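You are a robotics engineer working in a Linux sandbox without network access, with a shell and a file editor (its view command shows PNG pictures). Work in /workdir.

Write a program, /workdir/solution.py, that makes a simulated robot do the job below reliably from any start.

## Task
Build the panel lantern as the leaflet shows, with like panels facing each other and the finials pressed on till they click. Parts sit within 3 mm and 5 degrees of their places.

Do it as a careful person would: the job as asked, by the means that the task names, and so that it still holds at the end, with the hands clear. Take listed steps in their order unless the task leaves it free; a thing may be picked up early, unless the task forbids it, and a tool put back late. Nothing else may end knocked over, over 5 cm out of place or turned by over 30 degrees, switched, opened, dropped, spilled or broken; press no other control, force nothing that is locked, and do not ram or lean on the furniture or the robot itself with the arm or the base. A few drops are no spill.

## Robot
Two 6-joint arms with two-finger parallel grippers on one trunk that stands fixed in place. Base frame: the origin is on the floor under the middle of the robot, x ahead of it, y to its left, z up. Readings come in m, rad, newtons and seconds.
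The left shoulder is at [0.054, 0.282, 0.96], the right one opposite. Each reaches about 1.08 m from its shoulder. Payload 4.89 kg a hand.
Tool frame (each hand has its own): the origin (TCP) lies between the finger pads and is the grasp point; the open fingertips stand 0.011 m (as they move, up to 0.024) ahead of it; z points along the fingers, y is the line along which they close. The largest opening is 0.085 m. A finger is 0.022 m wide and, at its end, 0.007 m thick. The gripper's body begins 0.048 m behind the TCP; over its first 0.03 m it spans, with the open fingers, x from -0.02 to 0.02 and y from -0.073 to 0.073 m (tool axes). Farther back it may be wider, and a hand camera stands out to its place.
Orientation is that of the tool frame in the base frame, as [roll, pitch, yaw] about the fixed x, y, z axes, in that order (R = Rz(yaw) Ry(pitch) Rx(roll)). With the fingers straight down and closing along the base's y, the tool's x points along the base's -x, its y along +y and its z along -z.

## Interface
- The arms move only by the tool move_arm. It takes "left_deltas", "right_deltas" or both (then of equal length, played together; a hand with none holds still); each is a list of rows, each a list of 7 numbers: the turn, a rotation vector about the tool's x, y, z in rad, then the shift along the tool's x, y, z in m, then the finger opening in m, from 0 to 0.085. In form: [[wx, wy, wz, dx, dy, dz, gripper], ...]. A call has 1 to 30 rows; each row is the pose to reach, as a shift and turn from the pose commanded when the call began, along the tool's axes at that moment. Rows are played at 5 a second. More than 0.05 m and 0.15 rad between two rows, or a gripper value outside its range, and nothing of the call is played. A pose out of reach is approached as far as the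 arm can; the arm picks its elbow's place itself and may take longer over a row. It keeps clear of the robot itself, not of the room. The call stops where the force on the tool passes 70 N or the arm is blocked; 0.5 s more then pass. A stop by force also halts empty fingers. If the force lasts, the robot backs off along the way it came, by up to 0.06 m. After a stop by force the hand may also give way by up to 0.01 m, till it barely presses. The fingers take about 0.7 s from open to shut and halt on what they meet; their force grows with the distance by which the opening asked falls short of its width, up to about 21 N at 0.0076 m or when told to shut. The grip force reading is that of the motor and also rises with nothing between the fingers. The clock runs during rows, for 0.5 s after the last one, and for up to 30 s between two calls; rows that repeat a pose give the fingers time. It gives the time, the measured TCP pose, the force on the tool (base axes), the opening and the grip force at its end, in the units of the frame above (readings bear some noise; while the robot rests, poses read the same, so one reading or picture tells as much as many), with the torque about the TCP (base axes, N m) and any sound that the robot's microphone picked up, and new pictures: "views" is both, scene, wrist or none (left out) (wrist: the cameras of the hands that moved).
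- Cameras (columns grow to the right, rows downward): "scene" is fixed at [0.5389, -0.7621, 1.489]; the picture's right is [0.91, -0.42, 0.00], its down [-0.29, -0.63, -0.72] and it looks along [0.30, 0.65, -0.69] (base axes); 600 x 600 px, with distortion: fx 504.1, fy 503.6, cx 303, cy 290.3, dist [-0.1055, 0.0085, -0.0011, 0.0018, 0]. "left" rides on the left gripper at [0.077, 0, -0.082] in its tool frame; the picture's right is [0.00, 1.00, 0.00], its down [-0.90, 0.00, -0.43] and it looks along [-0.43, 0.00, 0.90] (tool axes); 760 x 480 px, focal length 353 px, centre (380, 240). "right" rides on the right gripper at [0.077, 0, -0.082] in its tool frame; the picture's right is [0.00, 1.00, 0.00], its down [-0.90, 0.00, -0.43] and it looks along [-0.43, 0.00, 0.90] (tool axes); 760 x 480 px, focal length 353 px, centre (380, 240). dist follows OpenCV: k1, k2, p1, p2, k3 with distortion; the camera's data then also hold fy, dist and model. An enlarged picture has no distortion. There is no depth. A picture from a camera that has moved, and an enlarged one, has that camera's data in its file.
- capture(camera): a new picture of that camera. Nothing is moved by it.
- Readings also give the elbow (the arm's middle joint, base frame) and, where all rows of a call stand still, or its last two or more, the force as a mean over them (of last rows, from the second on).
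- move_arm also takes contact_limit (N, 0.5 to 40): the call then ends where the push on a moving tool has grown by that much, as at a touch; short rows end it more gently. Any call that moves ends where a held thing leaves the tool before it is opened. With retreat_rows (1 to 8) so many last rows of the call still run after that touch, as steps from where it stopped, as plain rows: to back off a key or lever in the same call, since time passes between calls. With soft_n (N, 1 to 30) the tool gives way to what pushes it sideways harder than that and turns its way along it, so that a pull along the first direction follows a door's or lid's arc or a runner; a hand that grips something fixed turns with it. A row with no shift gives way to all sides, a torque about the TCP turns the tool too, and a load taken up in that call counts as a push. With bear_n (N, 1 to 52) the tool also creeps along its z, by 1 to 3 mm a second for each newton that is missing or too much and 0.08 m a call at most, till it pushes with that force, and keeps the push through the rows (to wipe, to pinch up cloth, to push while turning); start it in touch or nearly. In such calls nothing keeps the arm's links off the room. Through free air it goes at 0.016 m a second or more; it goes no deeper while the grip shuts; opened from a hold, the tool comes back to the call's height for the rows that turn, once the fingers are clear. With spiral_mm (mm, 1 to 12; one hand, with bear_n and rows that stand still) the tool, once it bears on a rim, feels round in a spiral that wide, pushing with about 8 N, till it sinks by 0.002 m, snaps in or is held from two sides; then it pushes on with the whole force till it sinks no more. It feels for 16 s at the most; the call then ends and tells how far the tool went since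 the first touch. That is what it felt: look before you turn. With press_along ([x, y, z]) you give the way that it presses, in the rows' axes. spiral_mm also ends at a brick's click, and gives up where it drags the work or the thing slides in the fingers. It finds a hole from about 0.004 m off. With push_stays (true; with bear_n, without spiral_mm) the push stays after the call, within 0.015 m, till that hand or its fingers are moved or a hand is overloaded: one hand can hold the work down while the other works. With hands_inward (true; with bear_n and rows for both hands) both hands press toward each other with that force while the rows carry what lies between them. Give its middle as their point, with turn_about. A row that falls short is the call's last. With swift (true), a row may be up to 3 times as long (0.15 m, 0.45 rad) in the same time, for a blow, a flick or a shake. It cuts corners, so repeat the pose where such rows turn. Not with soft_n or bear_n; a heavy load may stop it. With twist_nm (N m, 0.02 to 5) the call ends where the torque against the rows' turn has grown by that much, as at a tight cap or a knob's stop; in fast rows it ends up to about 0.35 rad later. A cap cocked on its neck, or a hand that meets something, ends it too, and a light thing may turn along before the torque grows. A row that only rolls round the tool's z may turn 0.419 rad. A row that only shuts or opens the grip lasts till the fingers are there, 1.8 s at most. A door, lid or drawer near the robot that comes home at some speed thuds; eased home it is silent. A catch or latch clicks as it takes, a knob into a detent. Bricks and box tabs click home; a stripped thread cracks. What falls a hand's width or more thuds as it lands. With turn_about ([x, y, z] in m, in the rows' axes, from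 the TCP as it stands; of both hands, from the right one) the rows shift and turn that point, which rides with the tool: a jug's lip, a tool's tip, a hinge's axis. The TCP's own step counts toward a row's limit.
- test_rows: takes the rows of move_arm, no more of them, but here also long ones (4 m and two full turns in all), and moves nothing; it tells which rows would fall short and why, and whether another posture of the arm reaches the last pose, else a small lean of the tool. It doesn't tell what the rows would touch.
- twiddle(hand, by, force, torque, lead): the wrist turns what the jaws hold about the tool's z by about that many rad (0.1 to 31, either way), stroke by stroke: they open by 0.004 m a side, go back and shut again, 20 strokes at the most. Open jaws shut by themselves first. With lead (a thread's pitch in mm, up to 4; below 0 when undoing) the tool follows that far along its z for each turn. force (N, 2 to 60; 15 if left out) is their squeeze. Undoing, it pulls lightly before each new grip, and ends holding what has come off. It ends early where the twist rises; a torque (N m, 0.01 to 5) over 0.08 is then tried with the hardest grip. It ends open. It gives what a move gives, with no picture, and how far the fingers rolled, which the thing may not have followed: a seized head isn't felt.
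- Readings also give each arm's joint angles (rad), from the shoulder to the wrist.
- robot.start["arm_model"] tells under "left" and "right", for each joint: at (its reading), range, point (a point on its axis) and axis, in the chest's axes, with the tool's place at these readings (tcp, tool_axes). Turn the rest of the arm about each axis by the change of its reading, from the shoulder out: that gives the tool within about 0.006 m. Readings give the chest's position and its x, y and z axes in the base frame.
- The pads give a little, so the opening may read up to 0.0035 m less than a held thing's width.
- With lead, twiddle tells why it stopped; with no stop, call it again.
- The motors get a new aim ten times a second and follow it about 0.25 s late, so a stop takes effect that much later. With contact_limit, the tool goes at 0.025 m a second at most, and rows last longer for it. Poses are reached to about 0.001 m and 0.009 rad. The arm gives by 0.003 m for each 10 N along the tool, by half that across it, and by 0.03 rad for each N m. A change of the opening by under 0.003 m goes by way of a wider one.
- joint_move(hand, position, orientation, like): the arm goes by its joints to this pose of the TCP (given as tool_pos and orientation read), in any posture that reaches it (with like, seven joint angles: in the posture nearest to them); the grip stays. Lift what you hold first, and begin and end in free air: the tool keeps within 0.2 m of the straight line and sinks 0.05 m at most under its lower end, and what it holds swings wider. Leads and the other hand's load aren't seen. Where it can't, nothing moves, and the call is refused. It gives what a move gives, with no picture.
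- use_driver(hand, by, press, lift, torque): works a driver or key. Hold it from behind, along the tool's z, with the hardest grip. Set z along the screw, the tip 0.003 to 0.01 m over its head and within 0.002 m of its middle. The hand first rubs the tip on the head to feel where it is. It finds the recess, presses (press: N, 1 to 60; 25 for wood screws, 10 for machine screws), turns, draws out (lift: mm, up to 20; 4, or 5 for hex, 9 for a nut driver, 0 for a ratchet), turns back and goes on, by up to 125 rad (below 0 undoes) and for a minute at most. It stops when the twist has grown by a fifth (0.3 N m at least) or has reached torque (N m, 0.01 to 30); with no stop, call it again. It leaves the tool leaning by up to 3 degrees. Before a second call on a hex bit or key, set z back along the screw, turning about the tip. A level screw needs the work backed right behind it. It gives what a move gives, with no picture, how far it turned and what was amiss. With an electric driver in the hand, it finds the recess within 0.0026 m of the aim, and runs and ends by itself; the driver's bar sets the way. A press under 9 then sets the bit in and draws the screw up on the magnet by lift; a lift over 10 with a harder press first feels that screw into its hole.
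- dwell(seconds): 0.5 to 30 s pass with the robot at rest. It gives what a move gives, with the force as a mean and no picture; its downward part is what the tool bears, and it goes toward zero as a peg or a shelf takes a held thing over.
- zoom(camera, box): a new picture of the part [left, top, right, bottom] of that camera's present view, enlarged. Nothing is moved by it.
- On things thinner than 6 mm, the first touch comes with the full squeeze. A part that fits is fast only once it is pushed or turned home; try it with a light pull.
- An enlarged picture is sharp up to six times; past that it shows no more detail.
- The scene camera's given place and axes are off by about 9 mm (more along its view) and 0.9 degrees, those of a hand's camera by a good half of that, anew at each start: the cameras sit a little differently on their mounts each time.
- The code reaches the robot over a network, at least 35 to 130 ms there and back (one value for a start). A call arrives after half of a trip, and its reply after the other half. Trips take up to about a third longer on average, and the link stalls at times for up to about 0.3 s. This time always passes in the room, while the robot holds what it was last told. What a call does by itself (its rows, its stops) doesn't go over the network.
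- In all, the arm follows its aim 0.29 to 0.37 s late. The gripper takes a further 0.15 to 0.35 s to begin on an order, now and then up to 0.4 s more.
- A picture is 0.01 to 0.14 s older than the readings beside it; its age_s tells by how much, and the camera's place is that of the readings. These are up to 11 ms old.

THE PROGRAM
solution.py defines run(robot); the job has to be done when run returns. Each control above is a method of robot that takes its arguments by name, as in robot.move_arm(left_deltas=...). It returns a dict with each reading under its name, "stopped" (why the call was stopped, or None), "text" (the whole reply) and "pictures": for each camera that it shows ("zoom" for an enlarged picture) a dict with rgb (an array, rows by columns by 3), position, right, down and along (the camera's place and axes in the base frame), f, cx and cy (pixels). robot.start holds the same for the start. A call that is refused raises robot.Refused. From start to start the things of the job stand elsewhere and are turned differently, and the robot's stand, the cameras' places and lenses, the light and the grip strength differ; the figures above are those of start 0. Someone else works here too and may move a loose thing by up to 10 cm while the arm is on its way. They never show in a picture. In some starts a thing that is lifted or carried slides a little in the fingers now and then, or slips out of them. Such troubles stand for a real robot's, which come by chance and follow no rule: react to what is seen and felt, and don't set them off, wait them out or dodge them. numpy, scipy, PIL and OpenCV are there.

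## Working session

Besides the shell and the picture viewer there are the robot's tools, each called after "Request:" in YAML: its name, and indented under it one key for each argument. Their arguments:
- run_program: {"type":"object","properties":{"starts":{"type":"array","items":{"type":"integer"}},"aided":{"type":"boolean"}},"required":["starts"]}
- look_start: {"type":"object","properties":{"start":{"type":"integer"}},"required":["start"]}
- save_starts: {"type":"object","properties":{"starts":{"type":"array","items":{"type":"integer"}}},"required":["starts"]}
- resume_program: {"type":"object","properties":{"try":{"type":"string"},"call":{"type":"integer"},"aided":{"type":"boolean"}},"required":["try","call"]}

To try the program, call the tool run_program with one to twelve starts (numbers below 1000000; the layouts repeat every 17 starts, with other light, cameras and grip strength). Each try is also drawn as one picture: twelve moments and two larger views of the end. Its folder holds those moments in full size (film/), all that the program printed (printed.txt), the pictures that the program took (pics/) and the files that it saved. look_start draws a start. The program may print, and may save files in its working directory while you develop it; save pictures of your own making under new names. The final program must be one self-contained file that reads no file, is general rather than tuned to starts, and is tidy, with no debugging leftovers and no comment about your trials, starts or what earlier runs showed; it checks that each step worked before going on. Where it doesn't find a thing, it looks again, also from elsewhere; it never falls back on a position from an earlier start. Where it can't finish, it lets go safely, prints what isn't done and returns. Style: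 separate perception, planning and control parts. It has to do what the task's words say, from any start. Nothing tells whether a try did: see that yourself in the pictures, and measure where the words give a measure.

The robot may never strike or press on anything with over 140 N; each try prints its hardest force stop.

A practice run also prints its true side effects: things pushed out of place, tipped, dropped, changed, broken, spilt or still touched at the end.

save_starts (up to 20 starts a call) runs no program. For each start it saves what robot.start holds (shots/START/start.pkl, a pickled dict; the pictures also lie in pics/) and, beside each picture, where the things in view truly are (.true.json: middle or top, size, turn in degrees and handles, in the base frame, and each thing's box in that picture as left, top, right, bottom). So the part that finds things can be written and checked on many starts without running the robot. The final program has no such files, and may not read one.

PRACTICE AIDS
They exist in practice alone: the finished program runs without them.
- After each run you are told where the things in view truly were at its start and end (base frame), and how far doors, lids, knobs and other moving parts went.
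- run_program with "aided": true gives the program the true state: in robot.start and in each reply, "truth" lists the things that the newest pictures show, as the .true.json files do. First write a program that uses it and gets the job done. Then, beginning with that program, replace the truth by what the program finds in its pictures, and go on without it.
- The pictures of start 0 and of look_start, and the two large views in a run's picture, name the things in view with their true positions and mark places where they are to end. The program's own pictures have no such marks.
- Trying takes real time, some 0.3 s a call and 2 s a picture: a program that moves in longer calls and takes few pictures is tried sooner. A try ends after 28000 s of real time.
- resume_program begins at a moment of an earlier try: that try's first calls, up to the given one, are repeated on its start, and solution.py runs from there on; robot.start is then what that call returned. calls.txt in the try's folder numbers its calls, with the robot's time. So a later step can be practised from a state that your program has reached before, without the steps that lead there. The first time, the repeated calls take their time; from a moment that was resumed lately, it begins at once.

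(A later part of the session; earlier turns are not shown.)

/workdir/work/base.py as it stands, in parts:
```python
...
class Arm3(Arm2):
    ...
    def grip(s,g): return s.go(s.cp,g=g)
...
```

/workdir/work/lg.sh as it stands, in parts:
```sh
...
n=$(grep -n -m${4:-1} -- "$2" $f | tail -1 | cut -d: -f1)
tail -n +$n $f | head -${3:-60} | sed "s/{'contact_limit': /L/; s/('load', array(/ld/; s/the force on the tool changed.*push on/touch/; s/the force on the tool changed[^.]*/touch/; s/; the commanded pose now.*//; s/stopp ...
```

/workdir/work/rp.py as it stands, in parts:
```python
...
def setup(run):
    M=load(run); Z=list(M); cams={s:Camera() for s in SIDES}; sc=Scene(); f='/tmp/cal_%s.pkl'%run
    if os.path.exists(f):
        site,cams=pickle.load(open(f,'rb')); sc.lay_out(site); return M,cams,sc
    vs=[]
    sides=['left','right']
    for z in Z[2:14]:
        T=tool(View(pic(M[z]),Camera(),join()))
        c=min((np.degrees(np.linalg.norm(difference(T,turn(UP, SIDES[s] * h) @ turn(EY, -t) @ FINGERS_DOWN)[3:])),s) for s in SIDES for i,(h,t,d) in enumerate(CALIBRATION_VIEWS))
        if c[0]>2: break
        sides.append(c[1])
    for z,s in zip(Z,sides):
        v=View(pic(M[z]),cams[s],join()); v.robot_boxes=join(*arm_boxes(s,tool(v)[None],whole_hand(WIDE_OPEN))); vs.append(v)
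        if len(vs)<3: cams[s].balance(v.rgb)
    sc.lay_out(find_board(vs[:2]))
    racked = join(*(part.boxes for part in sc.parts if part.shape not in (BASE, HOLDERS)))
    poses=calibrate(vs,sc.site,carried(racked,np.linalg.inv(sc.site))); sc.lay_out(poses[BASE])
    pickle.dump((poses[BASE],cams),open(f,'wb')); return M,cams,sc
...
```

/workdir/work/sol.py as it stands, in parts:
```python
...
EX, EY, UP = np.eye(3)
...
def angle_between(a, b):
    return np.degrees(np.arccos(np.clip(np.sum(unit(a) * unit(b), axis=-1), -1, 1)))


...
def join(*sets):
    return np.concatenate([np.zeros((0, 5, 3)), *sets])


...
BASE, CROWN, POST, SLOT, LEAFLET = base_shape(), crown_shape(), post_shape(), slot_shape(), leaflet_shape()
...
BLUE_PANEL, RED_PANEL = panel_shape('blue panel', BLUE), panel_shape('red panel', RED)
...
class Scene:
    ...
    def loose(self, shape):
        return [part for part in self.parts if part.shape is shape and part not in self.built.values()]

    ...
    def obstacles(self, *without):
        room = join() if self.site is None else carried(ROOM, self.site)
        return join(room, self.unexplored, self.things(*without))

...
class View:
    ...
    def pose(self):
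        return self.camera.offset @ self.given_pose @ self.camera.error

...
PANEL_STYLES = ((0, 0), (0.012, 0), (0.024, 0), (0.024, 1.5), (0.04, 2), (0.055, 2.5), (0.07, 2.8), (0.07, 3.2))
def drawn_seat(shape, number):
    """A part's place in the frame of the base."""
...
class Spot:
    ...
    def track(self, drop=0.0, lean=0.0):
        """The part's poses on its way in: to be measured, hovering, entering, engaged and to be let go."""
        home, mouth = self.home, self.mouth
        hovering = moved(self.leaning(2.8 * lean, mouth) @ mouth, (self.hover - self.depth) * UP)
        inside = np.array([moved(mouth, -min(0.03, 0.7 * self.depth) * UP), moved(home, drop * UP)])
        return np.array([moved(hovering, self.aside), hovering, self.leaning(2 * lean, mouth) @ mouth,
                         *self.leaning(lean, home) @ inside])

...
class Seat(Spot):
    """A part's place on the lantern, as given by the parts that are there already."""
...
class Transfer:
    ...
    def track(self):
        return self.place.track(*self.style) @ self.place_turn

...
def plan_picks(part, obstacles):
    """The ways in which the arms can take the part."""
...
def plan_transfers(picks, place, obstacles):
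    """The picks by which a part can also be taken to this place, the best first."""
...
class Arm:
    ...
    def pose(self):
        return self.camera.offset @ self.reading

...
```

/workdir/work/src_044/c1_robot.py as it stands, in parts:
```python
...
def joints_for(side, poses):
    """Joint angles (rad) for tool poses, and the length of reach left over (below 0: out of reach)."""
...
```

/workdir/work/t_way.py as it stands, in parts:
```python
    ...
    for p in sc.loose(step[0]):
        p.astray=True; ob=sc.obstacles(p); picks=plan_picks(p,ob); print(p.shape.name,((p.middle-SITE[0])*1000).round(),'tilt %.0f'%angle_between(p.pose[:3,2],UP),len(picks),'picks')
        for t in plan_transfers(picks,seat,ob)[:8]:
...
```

```bash
cd /workdir/work; python3 - <<'E'
s=open('rp.py').read()
a=s.index("    for z in Z[2:14]:"); b=s.index("    for z,s in zip(Z,sides):")
s=s[:a]+"    sides+=['left']*4+['right']*4\n"+s[b:]
open('rp.py','w').write(s)
E
sed -n 1,32p ../runs/044_start1309/calls.txt | awk '{printf "%s:%s:%s ", $1,$2,substr($4,1,1)}'; python3 t_h1.py
```

```text
1:2.3:m 2:2.4:z 3:5.1:m 4:5.1:z 5:8.2:m 6:10.9:m 7:10.9:z 8:13.6:m 9:13.7:z 10:16.8:m 11:16.9:z 12:19.6:m 13:19.6:z 14:24.3:m 15:29.0:m 16:29.1:z 17:31.8:m 18:31.8:z 19:34.9:m 20:35.0:z 21:37.7:m 22:37.7:z 23:51.7:m 24:51.8:z 25:58.0:m 26:58.0:z 27:60.5:m 28:67.3:m 29:68.8:m 30:68.8:z 31:72.6:m 32:74.2:m [ 0.9 -0.   0.8]
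160 tool [ 22.7  52.9 233.8] axes [[-0.155, -0.323, 0.934], [-0.987, 0.005, -0.162], [0.047, -0.946, -0.319]] slack 37.20471081523535
 cand [ 36.4   1.7 148.8] 65.0 [-41.6   0.   91.1] 11.143214962368331
 cand [ 36.8  -1.6 145.9] 71.00000000000001 [-54.2   0.   89.2] 9.316613303159922
  post 0 0.81/120 [ 58.3 -57.9 119.7]
  post 1 0.69/157 [ 58.7  57.9 119.5]
  panel 0.75/207 corners [[37.2, 51.8, 147.4], [36.5, -53.2, 147.6]] grip tilt 71.0 [-53.3  -0.1  87.7]
181 tool [ 22.7  52.9 234.7] axes [[-0.145, -0.322, 0.936], [-0.988, 0.006, -0.151], [0.044, -0.947, -0.319]] slack 36.27810679743426
  post 0 0.81/160 [ 58.1 -58.3 119.7]
  post 1 0.29/91 [ 57.3  59.7 119.9]
  panel 0.77/177 corners [[35.7, 51.6, 148.2], [35.5, -53.4, 148.6]] grip tilt 71.0 [-53.4   0.3  87.5]
187 tool [ 49.6  54.  177.4] axes [[-0.057, -0.324, 0.944], [-0.998, 0.005, -0.058], [0.014, -0.946, -0.324]] slack 8.763202997408293
  post 0 0.73/226 [ 53.2 -58.3 120. ]
  post 1 0.42/133 [ 56.9  59.7 119.9]
  panel 0.74/174 corners [[54.5, 52.8, 90.0], [54.5, -52.2, 90.2]] grip tilt 71.0 [-53.6   0.3  87.5]
191 tool [ 21.8  54.5 235.2] axes [[-0.153, -0.325, 0.933], [-0.988, 0.013, -0.157], [0.038, -0.946, -0.323]] slack 35.863622260837836
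  post 0 0.81/118 [ 57.9 -58.2 119.6]
  post 1 0.41/144 [ 56.3  58.3 120.4]
  panel 0.75/208 corners [[35.5, 53.8, 148.4], [34.5, -51.2, 148.2]] grip tilt 71.0 [-53.2   0.2  87.9]
197 tool [ 46.   55.6 177.9] axes [[-0.048, -0.329, 0.943], [-0.998, -0.024, -0.059], [0.042, -0.944, -0.327]] slack 19.105859676240343
  post 0 0.79/223 [ 52.9 -58.  119.9]
  post 1 0.47/134 [ 54.9  57.3 119.9]
  panel 0.73/175 corners [[50.8, 57.9, 88.8], [53.8, -47.0, 88.0]] grip tilt 71.4 [-51.1   0.3  89.2]
```

```bash
cd /workdir/work; cat src/c1_robot.py | sed -n 1,104p; cat > t_h2.py <<'E'
from rp import *
M,cams,sc=setup('044_start1309')
S=sc.site; print(S[:3,3]*1000, np.degrees(np.arctan2(S[1,0],S[0,0])))
for k in range(4):
    p=sc.loose(POST)[0]; p.pose=S@drawn_seat(POST,k); sc.built[POST,k]=p
seat=Seat(sc,BLUE_PANEL,0)
pan=sc.loose(RED_PANEL)[2]; pan.shape=BLUE_PANEL
obs=sc.obstacles(pan)
ts=plan_transfers(plan_picks(pan,obs),seat,obs)
for t in ts[:6]:
    print(t.side,'%.2f'%t.cost,t.style,'tilt %.0f'%angle_between(t.grip[:3,2],-UP),t.grip[:3,3]*1000,joints_for(t.side,t.track@t.grip)[1]*1000)
t=ts[0]
for st in PANEL_STYLES: print(st,joints_for(t.side,replace(t,style=st).track@t.grip)[1]*1000)
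E
python3 t_h2.py
```

```text
# ======================================================================================
# The robot's build: kinematics and bulk of an arm (the right one mirrors the left one)
# ======================================================================================

SIDES = {'left': 1, 'right': -1}
SHOULDER_POINT = np.array([0.06, 0.42, 0.96])
UPPER_ARM, FOREARM, WRIST_OFFSET, WRIST_LINK, HAND_LENGTH = 0.425, 0.392, 0.134, 0.1, 0.242
JOINT_LOW = np.array([-2.9, -1.6, -0.1, -1.08, 0.14, -2.9])
JOINT_HIGH = np.array([2.9, 1.9, 2.6, 4.7, 2.9, 2.9])
WIDE_OPEN, FINGER_WIDTH = 0.085, 0.022
SLIDE = 0.018  # room that is left under a load, which may slide down in the fingers
FINGERS_DOWN = frame(axes=np.diag([-1.0, 1.0, -1.0]))
CAMERA_MOUNT = frame((0.077, 0, -0.082), np.array([[0, 1, 0], [-0.9025, 0, -0.4307], [-0.4307, 0, 0.9025]]).T)


def arm_plane(heading):
    out = np.stack([np.cos(heading), np.sin(heading), 0 * heading], -1)
    return out, np.cross(UP, out)


def joints_for(side, poses):
    """Joint angles (rad) for tool poses, and the length of reach left over (below 0: out of reach)."""
    mirror = np.array([1, SIDES[side], 1])
    x, z, tcp = (poses[..., :3, k] * mirror for k in (0, 2, 3))
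    wrist = tcp - HAND_LENGTH * z - SHOULDER_POINT
    distance = np.maximum(np.hypot(wrist[..., 0], wrist[..., 1]), WRIST_OFFSET)
    heading = np.arctan2(wrist[..., 1], wrist[..., 0]) + np.arcsin(WRIST_OFFSET / distance)
    out, across = arm_plane(heading)
    link = unit(np.cross(z, across))
    joint = wrist - WRIST_LINK * link
    ahead, height = np.sum(joint * out, -1), joint[..., 2]
    stretch = np.hypot(ahead, height)
    elbow = np.arccos(np.clip((stretch ** 2 - UPPER_ARM ** 2 - FOREARM ** 2) / (2 * UPPER_ARM * FOREARM), -1, 1))
    lift = np.arctan2(ahead, height) - np.arctan2(FOREARM * np.sin(elbow), UPPER_ARM + FOREARM * np.cos(elbow))
    joints = np.stack([-heading, lift, elbow, lift + elbow - np.arctan2(-link[..., 2], np.sum(link * out, -1)),
                       np.arccos(np.clip(-np.sum(z * across, -1), -1, 1)),
                       np.arctan2(np.sum(np.cross(link, x) * z, -1), -np.sum(link * x, -1))], -1)
    within = np.minimum(joints - JOINT_LOW, JOINT_HIGH - joints).min(-1)
    return joints, np.minimum(UPPER_ARM + FOREARM - stretch, 0.3 * within)


def posture(side, joints):
    """The tool poses for a stack of joint angles, and boxes round the links of the arm."""
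    q = joints.T[..., None]
    mirror = np.array([1, SIDES[side], 1])
    out, across = arm_plane(-joints[:, 0])
    elbow = SHOULDER_POINT + UPPER_ARM * (np.sin(q[1]) * out + np.cos(q[1]) * UP)
    joint = elbow + FOREARM * (np.sin(q[1] + q[2]) * out + np.cos(q[1] + q[2]) * UP)
    link = np.cos(q[1] + q[2] - q[3]) * out - np.sin(q[1] + q[2] - q[3]) * UP
    bend = joint - WRIST_OFFSET * across
    wrist = bend + WRIST_LINK * link
    z = -across * np.cos(q[4]) - np.cross(link, across) * np.sin(q[4])
    x = np.cross(z, link) * np.sin(q[5]) - link * np.cos(q[5])
    poses = np.tile(np.eye(4), (len(joints), 1, 1))
    poses[:, :3] = np.stack([x * mirror, np.cross(z * mirror, x * mirror), z * mirror,
                             (wrist + HAND_LENGTH * z) * mirror], -1)
    inward = WRIST_OFFSET * across
    links = np.stack([beams(SHOULDER_POINT - inward, elbow - inward, across, 0.13, 0.13),
                      beams(elbow + 0.055 * across, elbow - inward - 0.07 * across, link, 0.14, 0.14),
                      beams(elbow, joint, across, 0.1, 0.1),
                      beams(joint + 0.06 * across, bend, link, 0.085, 0.085),
                      beams(bend - 0.06 * link, wrist, across, 0.08, 0.08),
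                      beams(wrist - 0.06 * z, wrist + 0.07 * z, link, 0.08, 0.08)], 1)
    links[:, :, :4] *= mirror
    return poses, links


def fingertips(opening):
    """How far the fingertips stand ahead of the tool's origin."""
    return 0.024 - 0.013 * (opening / WIDE_OPEN) ** 2


def finger_boxes(opening):
    """The outer halves of the fingers, in the tool's frame."""
    tip, face, across = fingertips(opening), opening / 2, (-FINGER_WIDTH / 2, FINGER_WIDTH / 2)
    return join(*(block(across, (s * face, s * (face + thickness)), (tip - back, tip - front))
                  for s in (-1, 1) for thickness, front, back in ((0.007, 0, 0.037), (0.013, 0.007, 0.045))))


def hand_boxes(opening):
    """The rest of the gripper, and its camera."""
    tip, face = fingertips(opening), opening / 2
    boxes = [drum(0.039, -0.18, -0.085), block((-0.02, 0.02), (-0.04, 0.04), (-0.09, -0.051)),
             block((0.068, 0.102), (-0.02, 0.02), (-0.112, -0.078)),
             block((0.03, 0.08), (-0.01, 0.01), (-0.118, -0.094)),
             block((-0.058, -0.03), (-0.02, 0.02), (-0.118, -0.08))]
    for s in (-1, 1):
        root, knuckle = np.array([0, s * (face + 0.012), tip - 0.042]), np.array([0, s * (0.056 + 0.2 * face), -0.068])
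        boxes += [beams(root, knuckle, EX, 0.028, 0.02)[None],
                  beams(root, np.array([0, s * 0.014, -0.07]), EX, 0.038, 0.012)[None],
                  block((-0.014, 0.014), (s * 0.03, knuckle[1] + s * 0.008), (-0.09, -0.06))]
    return join(*boxes)


def whole_hand(opening):
    return join(hand_boxes(opening), finger_boxes(opening))


def arm_boxes(side, poses, hand, load=join()):
    """The arm's bulk at a stack of tool poses; the boxes of hand and load are in the tool's frame."""
    return np.concatenate([posture(side, joints_for(side, poses)[0])[1], carried(join(hand, load), poses),
                           carried(load, moved(poses, -SLIDE * UP))], 1)


[918.4  -0.7 776.8] -0.025500520473757622Traceback (most recent call last):
  File "/workdir/work/t_h2.py", line 12, in <module>
    t=ts[0]
      ~~^^^
IndexError: list index out of range
```

```bash
cd /workdir/work; cat > t_h2.py <<'E'
from rp import *
M,cams,sc=setup('044_start1309')
S=sc.site; sc.unexplored=join()
for k in range(4):
    p=sc.loose(POST)[0]; p.pose=S@drawn_seat(POST,k); sc.built[POST,k]=p
seat=Seat(sc,BLUE_PANEL,0)
for pan in sc.loose(RED_PANEL):
  obs=sc.obstacles(pan)
  ts=plan_transfers(plan_picks(pan,obs),seat,obs); print(pan.pose[:3,3]*1000)
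  for t in ts[:4]:
    print(t.side,'%.2f'%t.cost,t.style,'tilt %.0f'%angle_between(t.grip[:3,2],-UP),t.grip[:3,3]*1000,joints_for(t.side,t.track@t.grip)[1]*1000)
  if ts: best=ts[0]
t=best
for st in PANEL_STYLES: print(st,joints_for(t.side,replace(t,style=st).track@t.grip)[1]*1000)
print(np.degrees(joints_for(t.side,t.track@t.grip)[0]))
E
python3 t_h2.py; grep -h "^ *[0-9.]* *> carry_out blue" ../runs/*/log.txt | grep -o "(0[^)]*)" | sort | uniq -c
```

```text
[768.9 189.3 750.7]
right 9.68 (0.055, 2.5) tilt 76 [-54.5   0.  109.5] [31.3 12.   9.9  9.4 10.2]
right 9.72 (0.04, 2) tilt 76 [-54.5   0.  117.5] [29.   7.3  6.4  6.6  8.3]
right 9.74 (0.055, 2.5) tilt 76 [-54.5   0.   99.5] [31.3 12.3 10.2  9.8 10.2]
left 9.75 (0.055, 2.5) tilt 76 [-54.5   0.  109.5] [31.1 11.6  9.5  9.   9.8]
[833.9 189.3 750.7]
left 9.78 (0.055, 2.5) tilt 76 [-54.5   0.  109.5] [31.1 11.6  9.5  9.   9.8]
left 9.82 (0.04, 2) tilt 76 [-54.5   0.  117.5] [28.6  6.9  6.   6.2  7.9]
left 9.84 (0.055, 2.5) tilt 76 [-54.5   0.   99.5] [31.1 11.9  9.8  9.4  9.7]
left 10.15 (0.07, 3.2) tilt 71 [-54.2   0.   89.2] [38.2 16.5 12.8 11.4 11.6]
[898.9 189.3 750.7]
left 9.91 (0.055, 2.5) tilt 76 [-54.5   0.  109.5] [31.1 11.6  9.5  9.   9.8]
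left 9.96 (0.055, 2.5) tilt 76 [-54.5   0.   99.5] [31.1 11.9  9.8  9.4  9.7]
left 9.96 (0.04, 2) tilt 76 [-54.5   0.  117.5] [28.6  6.9  6.   6.2  7.9]
left 10.18 (0.07, 3.2) tilt 71 [-54.2   0.   89.2] [38.2 16.5 12.8 11.4 11.6]
[963.9 189.2 750.8]
left 13.44 (0.07, 3.2) tilt 65 [-53.6   0.   91.1] [36.4 14.8 10.8  8.8  9.6]
left 13.49 (0.07, 3.2) tilt 65 [-53.6   0.   91.1] [36.4 14.8 10.8  8.8  9.6]
left 13.78 (0.07, 3.2) tilt 65 [-28.6   0.   91.1] [31.6 10.1  6.2  4.3  5. ]
left 13.79 (0.07, 3.2) tilt 65 [-41.6   0.   91.1] [34.2 12.7  8.7  6.8  7.5]
(0, 0) [  5.3 -16.3 -11.4  -7.3  -1.6]
(0.012, 0) [  5.3 -16.3 -11.4  -7.3  -1.8]
(0.024, 0) [  5.3 -16.3 -11.4  -7.3  -2.2]
(0.024, 1.5) [20.1 -1.5 -0.8  0.3  3.5]
(0.04, 2) [25.   3.4  2.6  2.8  5.2]
(0.055, 2.5) [29.8  8.2  6.   5.3  6.9]
(0.07, 2.8) [32.6 11.   8.1  6.8  7.8]
(0.07, 3.2) [36.4 14.8 10.8  8.8  9.6]
[[  0.9  63.4  34.4 108.6  25.1 -87.9]
 [  0.9  69.6  21.9 102.3  25.1 -88. ]
 [  0.9  72.9  18.6  99.8  25.1 -88. ]
 [  0.9  75.5  16.8  97.3  25.  -88. ]
 [  0.9  76.5  17.6  99.1  25.  -88. ]]
    105 (0, 0)
     17 (0.012, 0)
      1 (0.024, 0)
      6 (0.024, 1.5)
      2 (0.032, 2.5)
      4 (0.04, 2)
      3 (0.055, 2.5)
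      2 (0.06, 3.5)
      6 (0.07, 3.2)
```

```bash
cd /workdir/work; cmp ../solution.py solution_044.py && diff -r src src_044 && echo same; cat src/e2_paths.py | sed -n 1,110p; for f in ../runs/*/log.txt; do if grep -q "(0.07, 3.2)\|(0.055, 2.5)\|(0.04, 2)" $f; then echo $f $(grep -o "(0.0[0-9]*, [0-9.]*)" $f | sort | uniq -c | tr '\n' ' '); fi; done
```

```text
same
# ======================================================================================
# Planning: ways through the air, and places to look from
# ======================================================================================

HOMES = {side: shift(0.46, 0.45 * sign, 1.12) @ FINGERS_DOWN for side, sign in SIDES.items()}
TRAVEL_MARGIN = 0.018
EXITS = ((0.04, 0), (0.08, 0.015), (0.13, 0.01), (0.13, 0.05), (0.2, 0.08), (0.06, 0.08), (0.16, 0.2))
DETOURS = ((0.15, 0.05), (0.25, 0.1), (0.3, 0.25))


def distance_between(a, b):
    """A length for the way between poses, in which turns count as they do for the hand's body."""
    cosine = (np.sum(a[..., :3, :3] * b[..., :3, :3], axis=(-1, -2)) - 1) / 2
    return np.linalg.norm((a - b)[..., :3, 3], axis=-1) + 0.15 * np.arccos(np.clip(cosine, -1, 1))


def swing(side, start, goal, shares):
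    """The tool poses at these shares of an even move of the joints."""
    first, last = joints_for(side, np.array([start, goal]))[0]
    return posture(side, first + np.outer(shares, last - first))[0]


def swing_rows(side, start, goal):
    """The poses of a move of the joints that starts and ends gently and keeps the limits of a row."""
    for count in itertools.count(2):
        speeds = np.minimum(3, np.minimum(np.arange(count) + 1, count - np.arange(count)))
        poses = swing(side, start, goal, np.r_[0, np.cumsum(speeds) / speeds.sum()])
        steps = np.linalg.norm(difference(poses[:-1], poses[1:]).reshape(-1, 2, 3), axis=2)
        if (steps.max(0) < (0.046, 0.14)).all():
            return [*poses[1:-1], goal]


def raised(side, pose, steps):
    """Those poses in reach that lie above this one and toward the shoulder, by pairs of lengths."""
    back = unit((SHOULDER_POINT * [1, SIDES[side], 1] - pose[:3, 3]) * [1, 1, 0])
    vias = [moved(pose, up * UP + far * back) for up, far in steps]
    return [via for via in vias if joints_for(side, via)[1] > LEAST_REACH]


def plan_route(side, start, goal, hand, load, obstacles):
    """The poses through which the arm swings to the goal, or None."""
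    ends = np.array([start, goal])
    end_gaps = clearance(arm_boxes(side, ends, hand, load), obstacles)

    def passable(a, b):
        poses = swing(side, a, b, np.linspace(0, 1, 2 + int(distance_between(a, b) / 0.015)))
        allowed = np.minimum(end_gaps, 0.8 * end_gaps) - 0.0015 + 0.1 * distance_between(ends, poses[:, None])
        gaps = clearance(arm_boxes(side, poses, hand, load), obstacles, TRAVEL_MARGIN)
        return (gaps >= np.minimum(allowed.min(1), TRAVEL_MARGIN)).all()

    def exits(pose):
        vias = raised(side, pose, EXITS) + raised(side, pose @ shift(z=-0.1), [(0, 0)])
        return [pose] + [via for via in vias if passable(pose, via)]

    def stops(*poses):
        return [pose for pose in poses if pose is not start and pose is not goal] + [goal]

    if joints_for(side, goal)[1] < LEAST_REACH / 2:
        return None
    if passable(start, goal):
        return [goal]
    outs, intos = exits(start), exits(goal)
    pairs = sorted(itertools.product(outs, intos), key=lambda pair: distance_between(
        np.array([start, *pair]), np.array([*pair, goal])).sum())
    for out, into in pairs:
        if passable(out, into):
            return stops(out, into)
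    for middle in swing(side, start, goal, [0.5, 0.3, 0.7]):
        for via in raised(side, middle, DETOURS):
            out = next((pose for pose in outs if passable(pose, via)), None)
            into = None if out is None else next((pose for pose in intos if passable(via, pose)), None)
            if into is not None:
                return stops(out, via, into)
    return None


def has_route(transfer, obstacles):
    hand, load = whole_hand(transfer.how.width), carried(transfer.part.shape.boxes, np.linalg.inv(transfer.grip))
    return bool(plan_route(transfer.side, transfer.lifted, transfer.track[0] @ transfer.grip, hand, load, obstacles))


SIGHT = CAMERA_MOUNT[:3, :3] @ unit(np.array([0, -0.13, 1]))  # a line of sight that the fingers leave free
LOOK_TURNS = np.array([turn(UP, heading) @ turn(EY, -tilt) @ FINGERS_DOWN @ turn(UP, roll)
                       for heading in range(-120, 121, 20) for tilt in (-15, 5, 22, 40, 55, 70)
                       for roll in (0, -50, 50, -95, 95, -140, 140)])


def plan_views(side, now, points, distance, earlier, obstacles, blockers, steepness):
    """Tool poses from which the camera sees the points, the best first. They are about that far off,
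    at least that steep, and across the earlier lines of sight."""
    hand = whole_hand(WIDE_OPEN)
    ranges = np.repeat([distance, 1.35 * distance], len(LOOK_TURNS))
    turns = np.tile(LOOK_TURNS, (2, 1, 1))
    sights = turns[:, :3, :3] @ SIGHT
    eyes = points.mean(0) - ranges[:, None] * sights
    poses = moved(turns, eyes - turns[:, :3, :3] @ CAMERA_MOUNT[:3, 3])
    joints, slack = joints_for(side, poses)
    costs = reach_cost(slack - 0.01) / 2 + ranges / distance + 0.1 * abs(joints - joints_for(side, now)[0]).sum(1)
    costs[-sights[:, 2] < steepness] = np.inf
    for sight in earlier:
        costs += 2.5 * (sights @ sight) ** 4
    best = np.argsort(costs)[:min(250, np.isfinite(costs).sum())]
    best = best[clearance(arm_boxes(side, poses[best], hand), obstacles, 0.022) > 0.02]
    for k in best:
        local = apply(np.linalg.inv(poses[k] @ CAMERA_MOUNT), points)
        outside = (abs(local[:, :2]) > local[:, 2:] * (1.0, 0.64)).any(1)
        costs[k] += 4 * np.mean(outside | hidden(eyes[k], points, join(blockers, carried(hand, poses[k]))))
    return poses[best[np.argsort(costs[best])]]


../runs/029_start34/log.txt 7 (0.055, 2.5)
../runs/030_start45/log.txt 5 (0.07, 3.2)
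../runs/030_start51/log.txt 5 (0.024, 0) 3 (0.04, 2) 2 (0.07, 3.2)
../runs/033_start306/log.txt 3 (0.04, 2) 3 (0.055, 2.5) 9 (0.07, 3.2)
../runs/034_start317/log.txt 5 (0.07, 3.2)
../runs/034_start323/log.txt 5 (0.07, 3.2)
../runs/034_start334/log.txt 5 (0.07, 3.2)
../runs/034_start340/log.txt 3 (0.04, 2) 2 (0.055, 2.5)
../runs/034_start351/log.txt 5 (0.055, 2.5)
../runs/034_start357/log.txt 3 (0.04, 2) 2 (0.055, 2.5)
```

```bash
cd /workdir/runs; for r in 033_start306 034_start317 034_start323 034_start334 ; do echo == $r; awk '/> install blue panel 0/{p=1} /> install blue panel 1/{p=0} p' $r/log.txt | awk '/> insert/{q=1} /> sits/{q=0} q' | grep -v "view \|> measure\|> feel_in\|< feel\|> park\|< park\|ruled\|fit .* base" | sed -e 's/  */ /g' -e "s/{'contact_limit': \([0-9]*\)}/c\1/" -e "s/('load', array(/L/" -e 's/TRUE-fit.*//' -e 's/d0 .* dR/dR/' | cut -c1-175 | head -34; done
```

```text
== 033_start306
 712.9 > insert blue panel@[-18. 190. 81.] t1 left t76^ c10.1 (0.055, 2.5)
 712.9 INJECTED drop of blue panel row 4 of 15
 716.6 #262 l 14 rows [ 0.9 189.7 230.5] e [-21. 134.7 -27.6] 5.91 F [ 0.8 -0.3 0.2] w0.2 sl43 the held thing left the tool; the commanded pose is now the measured one
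 716.6 ! insert Mishap('the blue panel slipped out of the fingers')
 718.1 #263 l 1 rows [ 1. 189.7 230.5] e [ 0.1 -0. -0. ] 0.00 F [0.7 0.3 0.4] w20.0 sl43 
 720.7 #264 l 8 rows [ -0.3 225.4 277.9] e [ 0.3 -0.5 -0.4] 0.06 F [ 0.5 -0.4 -0.3] w20.0 sl25 
 720.7 > search blue panel 2
 724.4 #265 l 13 rows [-49. 255.9 143.6] e [0.7 0.1 0.3] 0.07 F [ 0.4 0. -0.1] w20.0 sl45 
 726.4 #266 l 1 rows [-49. 255.9 143.5] e [0.4 0.1 0.1] 0.05 F [ 0.3 -0.3 0.2] w84.8 sl45 
 730.0 #268 l 11 rows [-90.1 42.9 268.1] e [-0.9 0.7 -0.5] 0.28 F [-0.1 -0.4 1.1] w84.8 sl73 
 730.0 > track_down blue panel
 730.0 hunt 6 blue panel@[-19. 193. -3.] t93 [78, 79] vote 0.88 
 737.2 #270 l 6 rows [-63.2 149.6 150.6] e [ 0.1 -0.5 -0. ] 0.15 F [-0.3 -0.2 0.1] w84.8 sl97 
 742.4 #272 l 18 rows [-38.9 324. 93.9] e [ 0.4 -0.5 -0.6] 0.31 F [ 0.3 0.7 -0.9] w84.8 sl131 
 746.5 #274 l 13 rows [-38.8 294.5 125.8] e [ 0.1 0. -0. ] 0.22 F [0.4 0.3 0.8] w84.8 sl123 
 746.5 hunt 7 blue panel@[-18. 194. -3.] t88 [78, 79, 80, 81, 82] vote 0.91 
 746.5 fit 283 blue panel [78, 79, 80, 81, 82] 0.46/558 mid [-14.8 194.5 -2.8] dR [ 1.9 -2.1 -1.2] tilt90.0 
 746.5 fit 284 blue panel [78, 79, 80, 81, 82] 0.46/557 mid [-14.7 194.5 -2.8] dR [0. 0. 0.] tilt90.0 
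 746.5 fit 285 blue panel [78, 79, 80, 81, 82] 0.26/621 mid [-21.7 187.4 -2.3] dR [ 1.4 -2.5 -1.3] tilt90.3 
 746.5 fit 286 blue panel [78, 79, 80, 81, 82] 0.26/621 mid [-21.7 187.4 -2.2] dR [-0.1 -0.1 0. ] tilt90.2 
 759.0 #276 l 2 rows [-38.9 295.9 125.9] e [-0. 0.2 0.7] 0.22 F [0.3 0.3 0.1] w84.8 sl123 
 764.2 #278 l 18 rows [-47.3 137.2 149. ] e [ 0.7 0.4 -0. ] 0.26 F [-1.1 -0.4 -0.4] w84.8 sl58 
 769.6 #280 l 19 rows [-40.2 325.5 93.7] e [-1. -0.2 -0.3] 0.19 F [ 0.8 -0.1 0.8] w84.8 sl133 
 769.6 hunt 8 blue panel@[-23. 193. -1.] t88 [80, 81, 82, 83, 84, 85] vote 0.94 
 769.6 fit 287 blue panel [80, 81, 82, 83, 84, 85] 0.48/673 mid [-14.7 193.9 -3. ] dR [ 5. -2.1 -1.9] tilt90.0 
 769.6 fit 288 blue panel [80, 81, 82, 83, 84, 85] 0.49/666 mid [-14.7 193.9 -3. ] dR [ 0. -0. -0.] tilt90.0 
 769.6 fit 289 blue panel [80, 81, 82, 83, 84, 85] 0.27/738 mid [-19.8 187.3 4.3] dR [-2.4 -2.1 -1.7] tilt83.7 
 769.6 fit 290 blue panel [80, 81, 82, 83, 84, 85] 0.26/738 mid [-19.8 187.3 4.4] dR [-0. -0. 0.] tilt83.7 
 783.6 #282 l 6 rows [ 67.5 259. 143.7] e [-0. -0.5 0.4] 0.29 F [-0.2 -0.1 0. ] w84.8 sl38 
 788.6 #284 l 18 rows [ 22.8 123.5 162.5] e [-0.5 0.6 -0.1] 0.31 F [0.4 0.6 0.1] w84.8 sl55 
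 788.6 > track_down blue panel
 788.6 hunt 9 blue panel@[-19. 194. 4.] t94 [86, 87] vote 0.91 
 795.5 #286 l 4 rows [-30.9 201.5 169.1] e [1. 1. 1.] 0.15 F [ 0.6 -0.1 0.3] w84.8 sl58 
 800.5 #288 l 18 rows [-39.8 325.8 100.3] e [-0.4 -0.5 -0.4] 0.25 F [ 0.7 -0.2 0.4] w84.8 sl131 
== 034_start317
 437.4 > insert blue panel@[-20. 190. 80.] t1 left t71^ c10.3 (0.07, 3.2)
 440.4 #185 l 10 rows [ 21.9 54.2 240.3] e [-0.2 -0.4 2.7] 0.15 F [-1.1 -0.1 0. ] w2.2 sl37 L[ 35.8, -0.6, 151.6])) 
 445.0 #186 r 17 rows [ -5.6 -109.3 202.6] e [-0.6 -0.9 1.5] 0.36 F [-0.3 -0.4 0.1] w85.3 sl136 
 445.0 fit 207 post [51, 52] 0.77/115 mid [ 57.6 -57.9 61.4] dR [ 0. -0.1 0.3] tilt0.1 
 445.0 fit 208 post [51, 52] 0.77/115 mid [ 57.5 -57.7 61.4] dR [ 0.2 -0. 0.6] tilt0.2 
 445.0 fit 209 post [51, 52] 0.64/147 mid [57.9 58.1 61.1] dR [-0. 0. 0.1] tilt0.1 
 445.0 fit 210 post [51, 52] 0.68/143 mid [59.1 59.7 59.9] dR [-0.7 0.6 0.4] tilt0.8 
 445.0 fit 211 blue panel [51, 52] 0.72/209 mid [ 25.6 -0.3 210.5] dR [ 0.1 -0. -0.3] tilt9.1 
 445.0 fit 212 blue panel [51, 52] 0.72/209 mid [ 25.6 -0.3 210.5] dR [ 0.1 -0. -0.3] tilt9.1 
 445.0 fit 213 blue panel [51, 52] 0.53/206 mid [ 26.6 -0.5 202.2] dR [ 0.4 -0.3 -0.3] tilt9.4 
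 445.0 fit 214 blue panel [51, 52] 0.47/227 mid [ 27.8 -1. 191.8] dR [ 0.5 -0.5 -0.6] tilt9.6 
 445.0 fit 215 blue panel [51, 52] 0.45/213 mid [ 29.2 -1.2 181.8] dR [ 0.8 -0.8 -0.7] tilt9.9 
 447.7 #189 l 1 rows [ 22.7 55.4 238.1] e [0.3 0.9 0.6] 0.24 F [ 0.3 0.6 -0.1] w2.2 sl38 L[ 36.3, 1.1, 149.6])) 
 449.0 #190 l 2 rows [ 43.4 54.8 236. ] e [-1. 0.3 -1.4] 0.24 F [ 0.5 0.3 -0.6] w2.2 sl18 L[ 57. , 0.5, 147.5])) 
 452.9 #191 l 15 rows [ 47.9 54.1 204.9] e [-0.4 -0.3 -1. ] 0.27 F [-0.5 0.8 -0.6] w2.2 sl14 c2 L[ 57.7, -0.1, 115.9])) 
 457.4 #192 l 18 rows [ 49.4 54.1 179.7] e [ 1.1 -0.3 0.5] 0.37 F [0.2 0.4 0. ] w2.2 sl11 c3 L[54.4, -0.1, 90.3])) 
 457.4 > in_grooves left blue panel@[ 51. -0. 150.] t3 left t71^ c10.3 (0.07, 3.2)
 457.4 fit 218 post [53, 54] 0.78/168 mid [ 55.2 -57.9 61.7] dR [0.2 0.8 0.2] tilt2.5 
 457.4 fit 219 post [53, 54] 0.78/168 mid [ 55.2 -57.8 61.8] dR [0.3 0.8 0.3] tilt2.5 
 457.4 fit 220 post [53, 54] 0.69/128 mid [55. 58.1 61.5] dR [ 0.4 0.7 -0.3] tilt2.7 
 457.4 fit 221 post [53, 54] 0.71/128 mid [56.6 60.4 60. ] dR [-0.9 1.8 0.4] tilt1.8 
 457.4 fit 222 blue panel [53, 54] 0.70/194 mid [ 50.6 -0.6 149.7] dR [-0.1 -0.2 -0.1] tilt3.6 
 457.4 fit 223 blue panel [53, 54] 0.70/194 mid [ 50.5 -0.7 149.6] dR [-0.1 -0.2 -0.1] tilt3.7 
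 457.4 fit 224 blue panel [53, 54] 0.70/194 mid [ 50.6 -0.7 149.6] dR [-0.1 -0.2 -0.1] tilt3.7 
 457.4 fit 225 blue panel [53, 54] 0.46/172 mid [ 51.6 -0.6 132. ] dR [ 0.6 -1.3 -0.2] tilt4.8 
 457.4 fit 226 blue panel [53, 54] 0.43/143 mid [ 52.1 -0.7 121.7] dR [ 1.1 -1.8 -0.3] tilt5.4 
 457.4 < in_grooves True
 457.4 > send_home left blue panel@[ 51. -1. 150.] t4 left t71^ c10.3 (0.07, 3.2)
 461.1 #195 l 6 rows [ 50. 54.1 159.2] e [ 0.6 0.1 -0. ] 0.36 F [ 1.4 -0.4 -0.7] w2.2 sl10 c5 L[53.8, -0.7, 69.8])) 
 461.1 < send_home True
 462.5 #196 l 1 rows [ 50.2 54. 159.4] e [ 0.5 -0.1 0.2] 0.14 F [0.1 0. 0.2] w20.1 sl11 
 465.0 #197 l 8 rows [ 46.8 89.4 208.6] e [-0. 0.5 0.5] 0.17 F [ 0.6 -0.7 -0.5] w20.1 sl14 
== 034_start323
 420.4 > insert blue panel@[-18. 189. 82.] t1 left t71^ c10.4 (0.07, 3.2)
 423.6 #164 l 10 rows [ 21.7 54.5 238.6] e [-0.4 0.6 0.5] 0.17 F [-0.1 -0.5 0.5] w2.5 sl37 L[ 35.4, 0.3, 149.8])) 
 428.2 #165 r 17 rows [ -5.8 -109. 200.8] e [-0.6 -1. 0.2] 0.26 F [ 0. 0.1 -0.1] w85.2 sl139 
 428.2 fit 189 post [42, 43] 0.84/109 mid [ 57.3 -57.5 62. ] dR [-0.1 0.1 0.4] tilt0.2 
 428.2 fit 190 post [42, 43] 0.84/111 mid [ 57.3 -57.3 62.1] dR [0.1 0.1 0.7] tilt0.1 
 428.2 fit 191 post [42, 43] 0.74/143 mid [57.8 58.2 61.5] dR [-0.1 -0.1 0.4] tilt0.2 
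 428.2 fit 192 post [42, 43] 0.74/143 mid [57.8 58.3 61.6] dR [ 0.1 -0.1 0.6] tilt0.2 
 428.2 fit 193 blue panel [42, 43] 0.71/248 mid [ 26.1 2.4 209.4] dR [-0.1 -0.1 -0.1] tilt9.1 
 428.2 fit 194 blue panel [42, 43] 0.70/237 mid [ 26.1 2.5 209.4] dR [-0.1 -0.1 -0.1] tilt9.1 
 428.2 fit 195 blue panel [42, 43] 0.71/248 mid [ 26.1 2.5 209.3] dR [-0.2 -0.1 -0.1] tilt9.1 
 428.2 fit 196 blue panel [42, 43] 0.48/269 mid [ 29.2 2.6 191.4] dR [-0.1 -0. -0.1] tilt9.1 
 428.2 fit 197 blue panel [42, 43] 0.45/257 mid [ 30.5 2.6 183.3] dR [-0.1 0. -0.1] tilt9.0 
 430.9 #168 l 1 rows [ 20.8 52.9 237.7] e [-0.7 0.5 0.2] 0.41 F [ 0. 0. -0.9] w2.5 sl40 L[ 35.1, 0.7, 149.8])) 
 432.3 #169 l 2 rows [ 43.2 53.7 238.7] e [-0.3 1.4 1.2] 0.34 F [-0.1 0.7 -0.6] w2.5 sl18 L[ 57.4, 1.5, 150.7])) 
 436.3 #170 l 15 rows [ 47.8 51.2 206.6] e [ 0.3 -1.1 0.5] 0.25 F [ 0.1 0.5 -0.5] w2.5 sl14 c2 L[ 58.1, -0.8, 118. ])) 
 440.9 #171 l 18 rows [ 48.5 52.9 178.9] e [ 1.1 0.6 -0.4] 0.38 F [ 0.9 0.3 -0.1] w2.5 sl12 c3 L[54.2, 1.4, 89.6])) 
 440.9 > in_grooves left blue panel@[ 51. 1. 149.] t4 left t71^ c10.4 (0.07, 3.2)
 440.9 fit 200 post [44, 45] 0.80/185 mid [ 55.2 -57.4 62.1] dR [0.1 0.8 0.7] tilt2.3 
 440.9 fit 201 post [44, 45] 0.80/186 mid [ 55.3 -57.3 62.2] dR [0.2 0.8 0.9] tilt2.4 
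 440.9 fit 202 post [44, 45] 0.74/129 mid [54.9 58.1 62.1] dR [ 0.4 0.6 -0.3] tilt2.7 
 440.9 fit 203 post [44, 45] 0.74/129 mid [54.9 58.2 62.5] dR [ 0.5 0.6 -0.2] tilt2.7 
 440.9 fit 204 blue panel [44, 45] 0.73/178 mid [ 50.7 0.4 148.5] dR [-0.1 -0.1 -0.2] tilt3.6 
 440.9 fit 205 blue panel [44, 45] 0.71/214 mid [ 50.9 0.4 148.4] dR [-0.1 -0.2 -0.2] tilt3.7 
 440.9 fit 206 blue panel [44, 45] 0.72/212 mid [ 50.8 0.4 148.5] dR [-0.2 -0.2 -0.2] tilt3.7 
 440.9 fit 207 blue panel [44, 45] 0.52/156 mid [ 52.8 1.1 131.2] dR [ 0.4 -1. 0.1] tilt4.5 
 440.9 fit 208 blue panel [44, 45] 0.51/148 mid [ 52.2 0.5 127.4] dR [-0.2 -0. -0.1] tilt3.5 
 440.9 < in_grooves True
 440.9 > send_home left blue panel@[ 51. 0. 149.] t4 left t71^ c10.4 (0.07, 3.2)
 444.1 #174 l 5 rows [ 48.8 51.7 160.2] e [-0. -0.3 0.1] 0.33 F [ 1.3 0.2 -0.5] w2.5 sl13 c5 L[54.2, -1. , 70.6])) 
 444.1 < send_home True
 445.7 #175 l 1 rows [ 48.8 51.6 160.2] e [-0. -0.3 0.1] 0.33 F [-0.3 0.4 0.1] w20.0 sl12 
 448.3 #176 l 8 rows [ 45.2 86.3 209.3] e [-1. -0.3 0.3] 0.26 F [0. 0.5 0.5] w20.0 sl15 
== 034_start334
 387.1 > insert blue panel@[-19. 190. 82.] t1 left t71^ c11.1 (0.07, 3.2)
 390.2 #151 l 10 rows [ 22.4 54.9 236.8] e [-0. 0.4 -0.5] 0.28 F [-0.4 -0.4 -0.1] w2.4 sl36 L[ 36. , 0.5, 149. ])) 
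 394.8 #152 r 17 rows [ -5.7 -107.6 200.7] e [-0.6 0.2 0.2] 0.25 F [-0.6 0.8 0.3] w84.7 sl138 
 394.8 fit 192 post [43, 44] 0.81/100 mid [ 57.3 -57.6 61.2] dR [-0.2 0.2 0.2] tilt0.4 
 394.8 fit 193 post [43, 44] 0.81/101 mid [ 57.2 -57.4 61.2] dR [0. 0.2 0.6] tilt0.3 
 394.8 fit 194 post [43, 44] 0.76/149 mid [58. 58.4 61.1] dR [-0.3 0. -0.9] tilt0.3 
 394.8 fit 195 post [43, 44] 0.76/149 mid [58.1 58.6 60.7] dR [-0.1 -0.1 -0.8] tilt0.2 
 394.8 fit 196 blue panel [43, 44] 0.74/189 mid [ 27.4 2.7 207.5] dR [ 0.1 -0. -0.3] tilt9.1 
 394.8 fit 197 blue panel [43, 44] 0.75/190 mid [ 27.4 2.7 207.5] dR [-0. 0. -0.3] tilt9.1 
 394.8 fit 198 blue panel [43, 44] 0.74/234 mid [ 27.5 2.8 207.5] dR [-0. -0. -0.3] tilt9.1 
 394.8 fit 199 blue panel [43, 44] 0.50/257 mid [ 30.4 2.8 189.6] dR [-0. 0.1 -0.3] tilt9.0 
 394.8 fit 200 blue panel [43, 44] 0.49/253 mid [ 30.8 2.8 187.3] dR [-0.2 0.2 -0.3] tilt8.9 
 397.6 #155 l 1 rows [ 20.9 53.1 237.4] e [-0.4 -0.1 0. ] 0.19 F [-0.4 0.2 0.6] w2.4 sl38 L[ 35.4, 0.3, 149.7])) 
 398.9 #156 l 2 rows [ 43.4 53.9 237. ] e [ 0.1 0.6 -0.3] 0.24 F [-0.1 -0.2 0.1] w2.4 sl17 L[ 58.1, 1.1, 149.4])) 
 402.8 #157 l 15 rows [ 47.2 53.1 205.9] e [-0. -0.1 -0. ] 0.14 F [0.5 0.3 0.3] w2.4 sl13 c2 L[ 57.9, 0.9, 117.4])) 
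 407.3 #158 l 18 rows [ 47.6 53.4 178.9] e [ 0.4 0.2 -0.4] 0.26 F [1. 0.3 0.4] w2.4 sl11 c3 L[53.6, 1.2, 89.9])) 
 407.3 > in_grooves left blue panel@[ 50. 1. 149.] t3 left t71^ c11.1 (0.07, 3.2)
 407.3 fit 203 post [45, 46] 0.77/179 mid [ 55.2 -57.4 61.2] dR [ 0.2 0.8 -0.4] tilt2.2 
 407.3 fit 204 post [45, 46] 0.78/179 mid [ 55.5 -57.2 61.4] dR [ 0.5 0.5 -0.1] tilt2.5 
 407.3 fit 205 post [45, 46] 0.73/123 mid [55.1 58.6 61.1] dR [ 0.2 0.7 -0.9] tilt2.4 
 407.3 fit 206 post [45, 46] 0.74/123 mid [55.2 58.8 61.1] dR [ 0.4 0.8 -0.9] tilt2.3 
 407.3 fit 207 blue panel [45, 46] 0.74/179 mid [ 50.7 0.6 149.5] dR [-0.3 -0.3 0.2] tilt3.7 
 407.3 fit 208 blue panel [45, 46] 0.74/179 mid [ 50.7 0.6 149.5] dR [-0.3 -0.3 0.2] tilt3.7 
 407.3 fit 209 blue panel [45, 46] 0.74/179 mid [ 50.7 0.5 149.5] dR [-0.3 -0.3 0.2] tilt3.7 
 407.3 fit 210 blue panel [45, 46] 0.52/160 mid [ 51.8 0.6 131.8] dR [-0.3 -0.2 0.2] tilt3.6 
 407.3 fit 211 blue panel [45, 46] 0.50/142 mid [ 52.5 0.7 124.6] dR [-0. -0.5 0.2] tilt3.9 
 407.3 < in_grooves True
 407.3 > send_home left blue panel@[ 51. 1. 150.] t4 left t71^ c11.1 (0.07, 3.2)
 410.9 #161 l 6 rows [ 47.3 53.4 159.5] e [-0.2 -0.2 0.5] 0.25 F [2.5 0.5 0.6] w2.4 sl13 c5 L[54. , 0.4, 70.7])) 
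 410.9 < send_home True
 412.4 #162 l 1 rows [ 47.4 53. 158.8] e [-0.1 -0.6 -0.2] 0.08 F [-0.2 -0.5 1. ] w19.9 sl12 
 414.9 #163 l 8 rows [ 44.3 88.2 208.4] e [-0.6 -0.2 0.6] 0.11 F [ 0.3 0.5 -0.5] w19.9 sl15 
```

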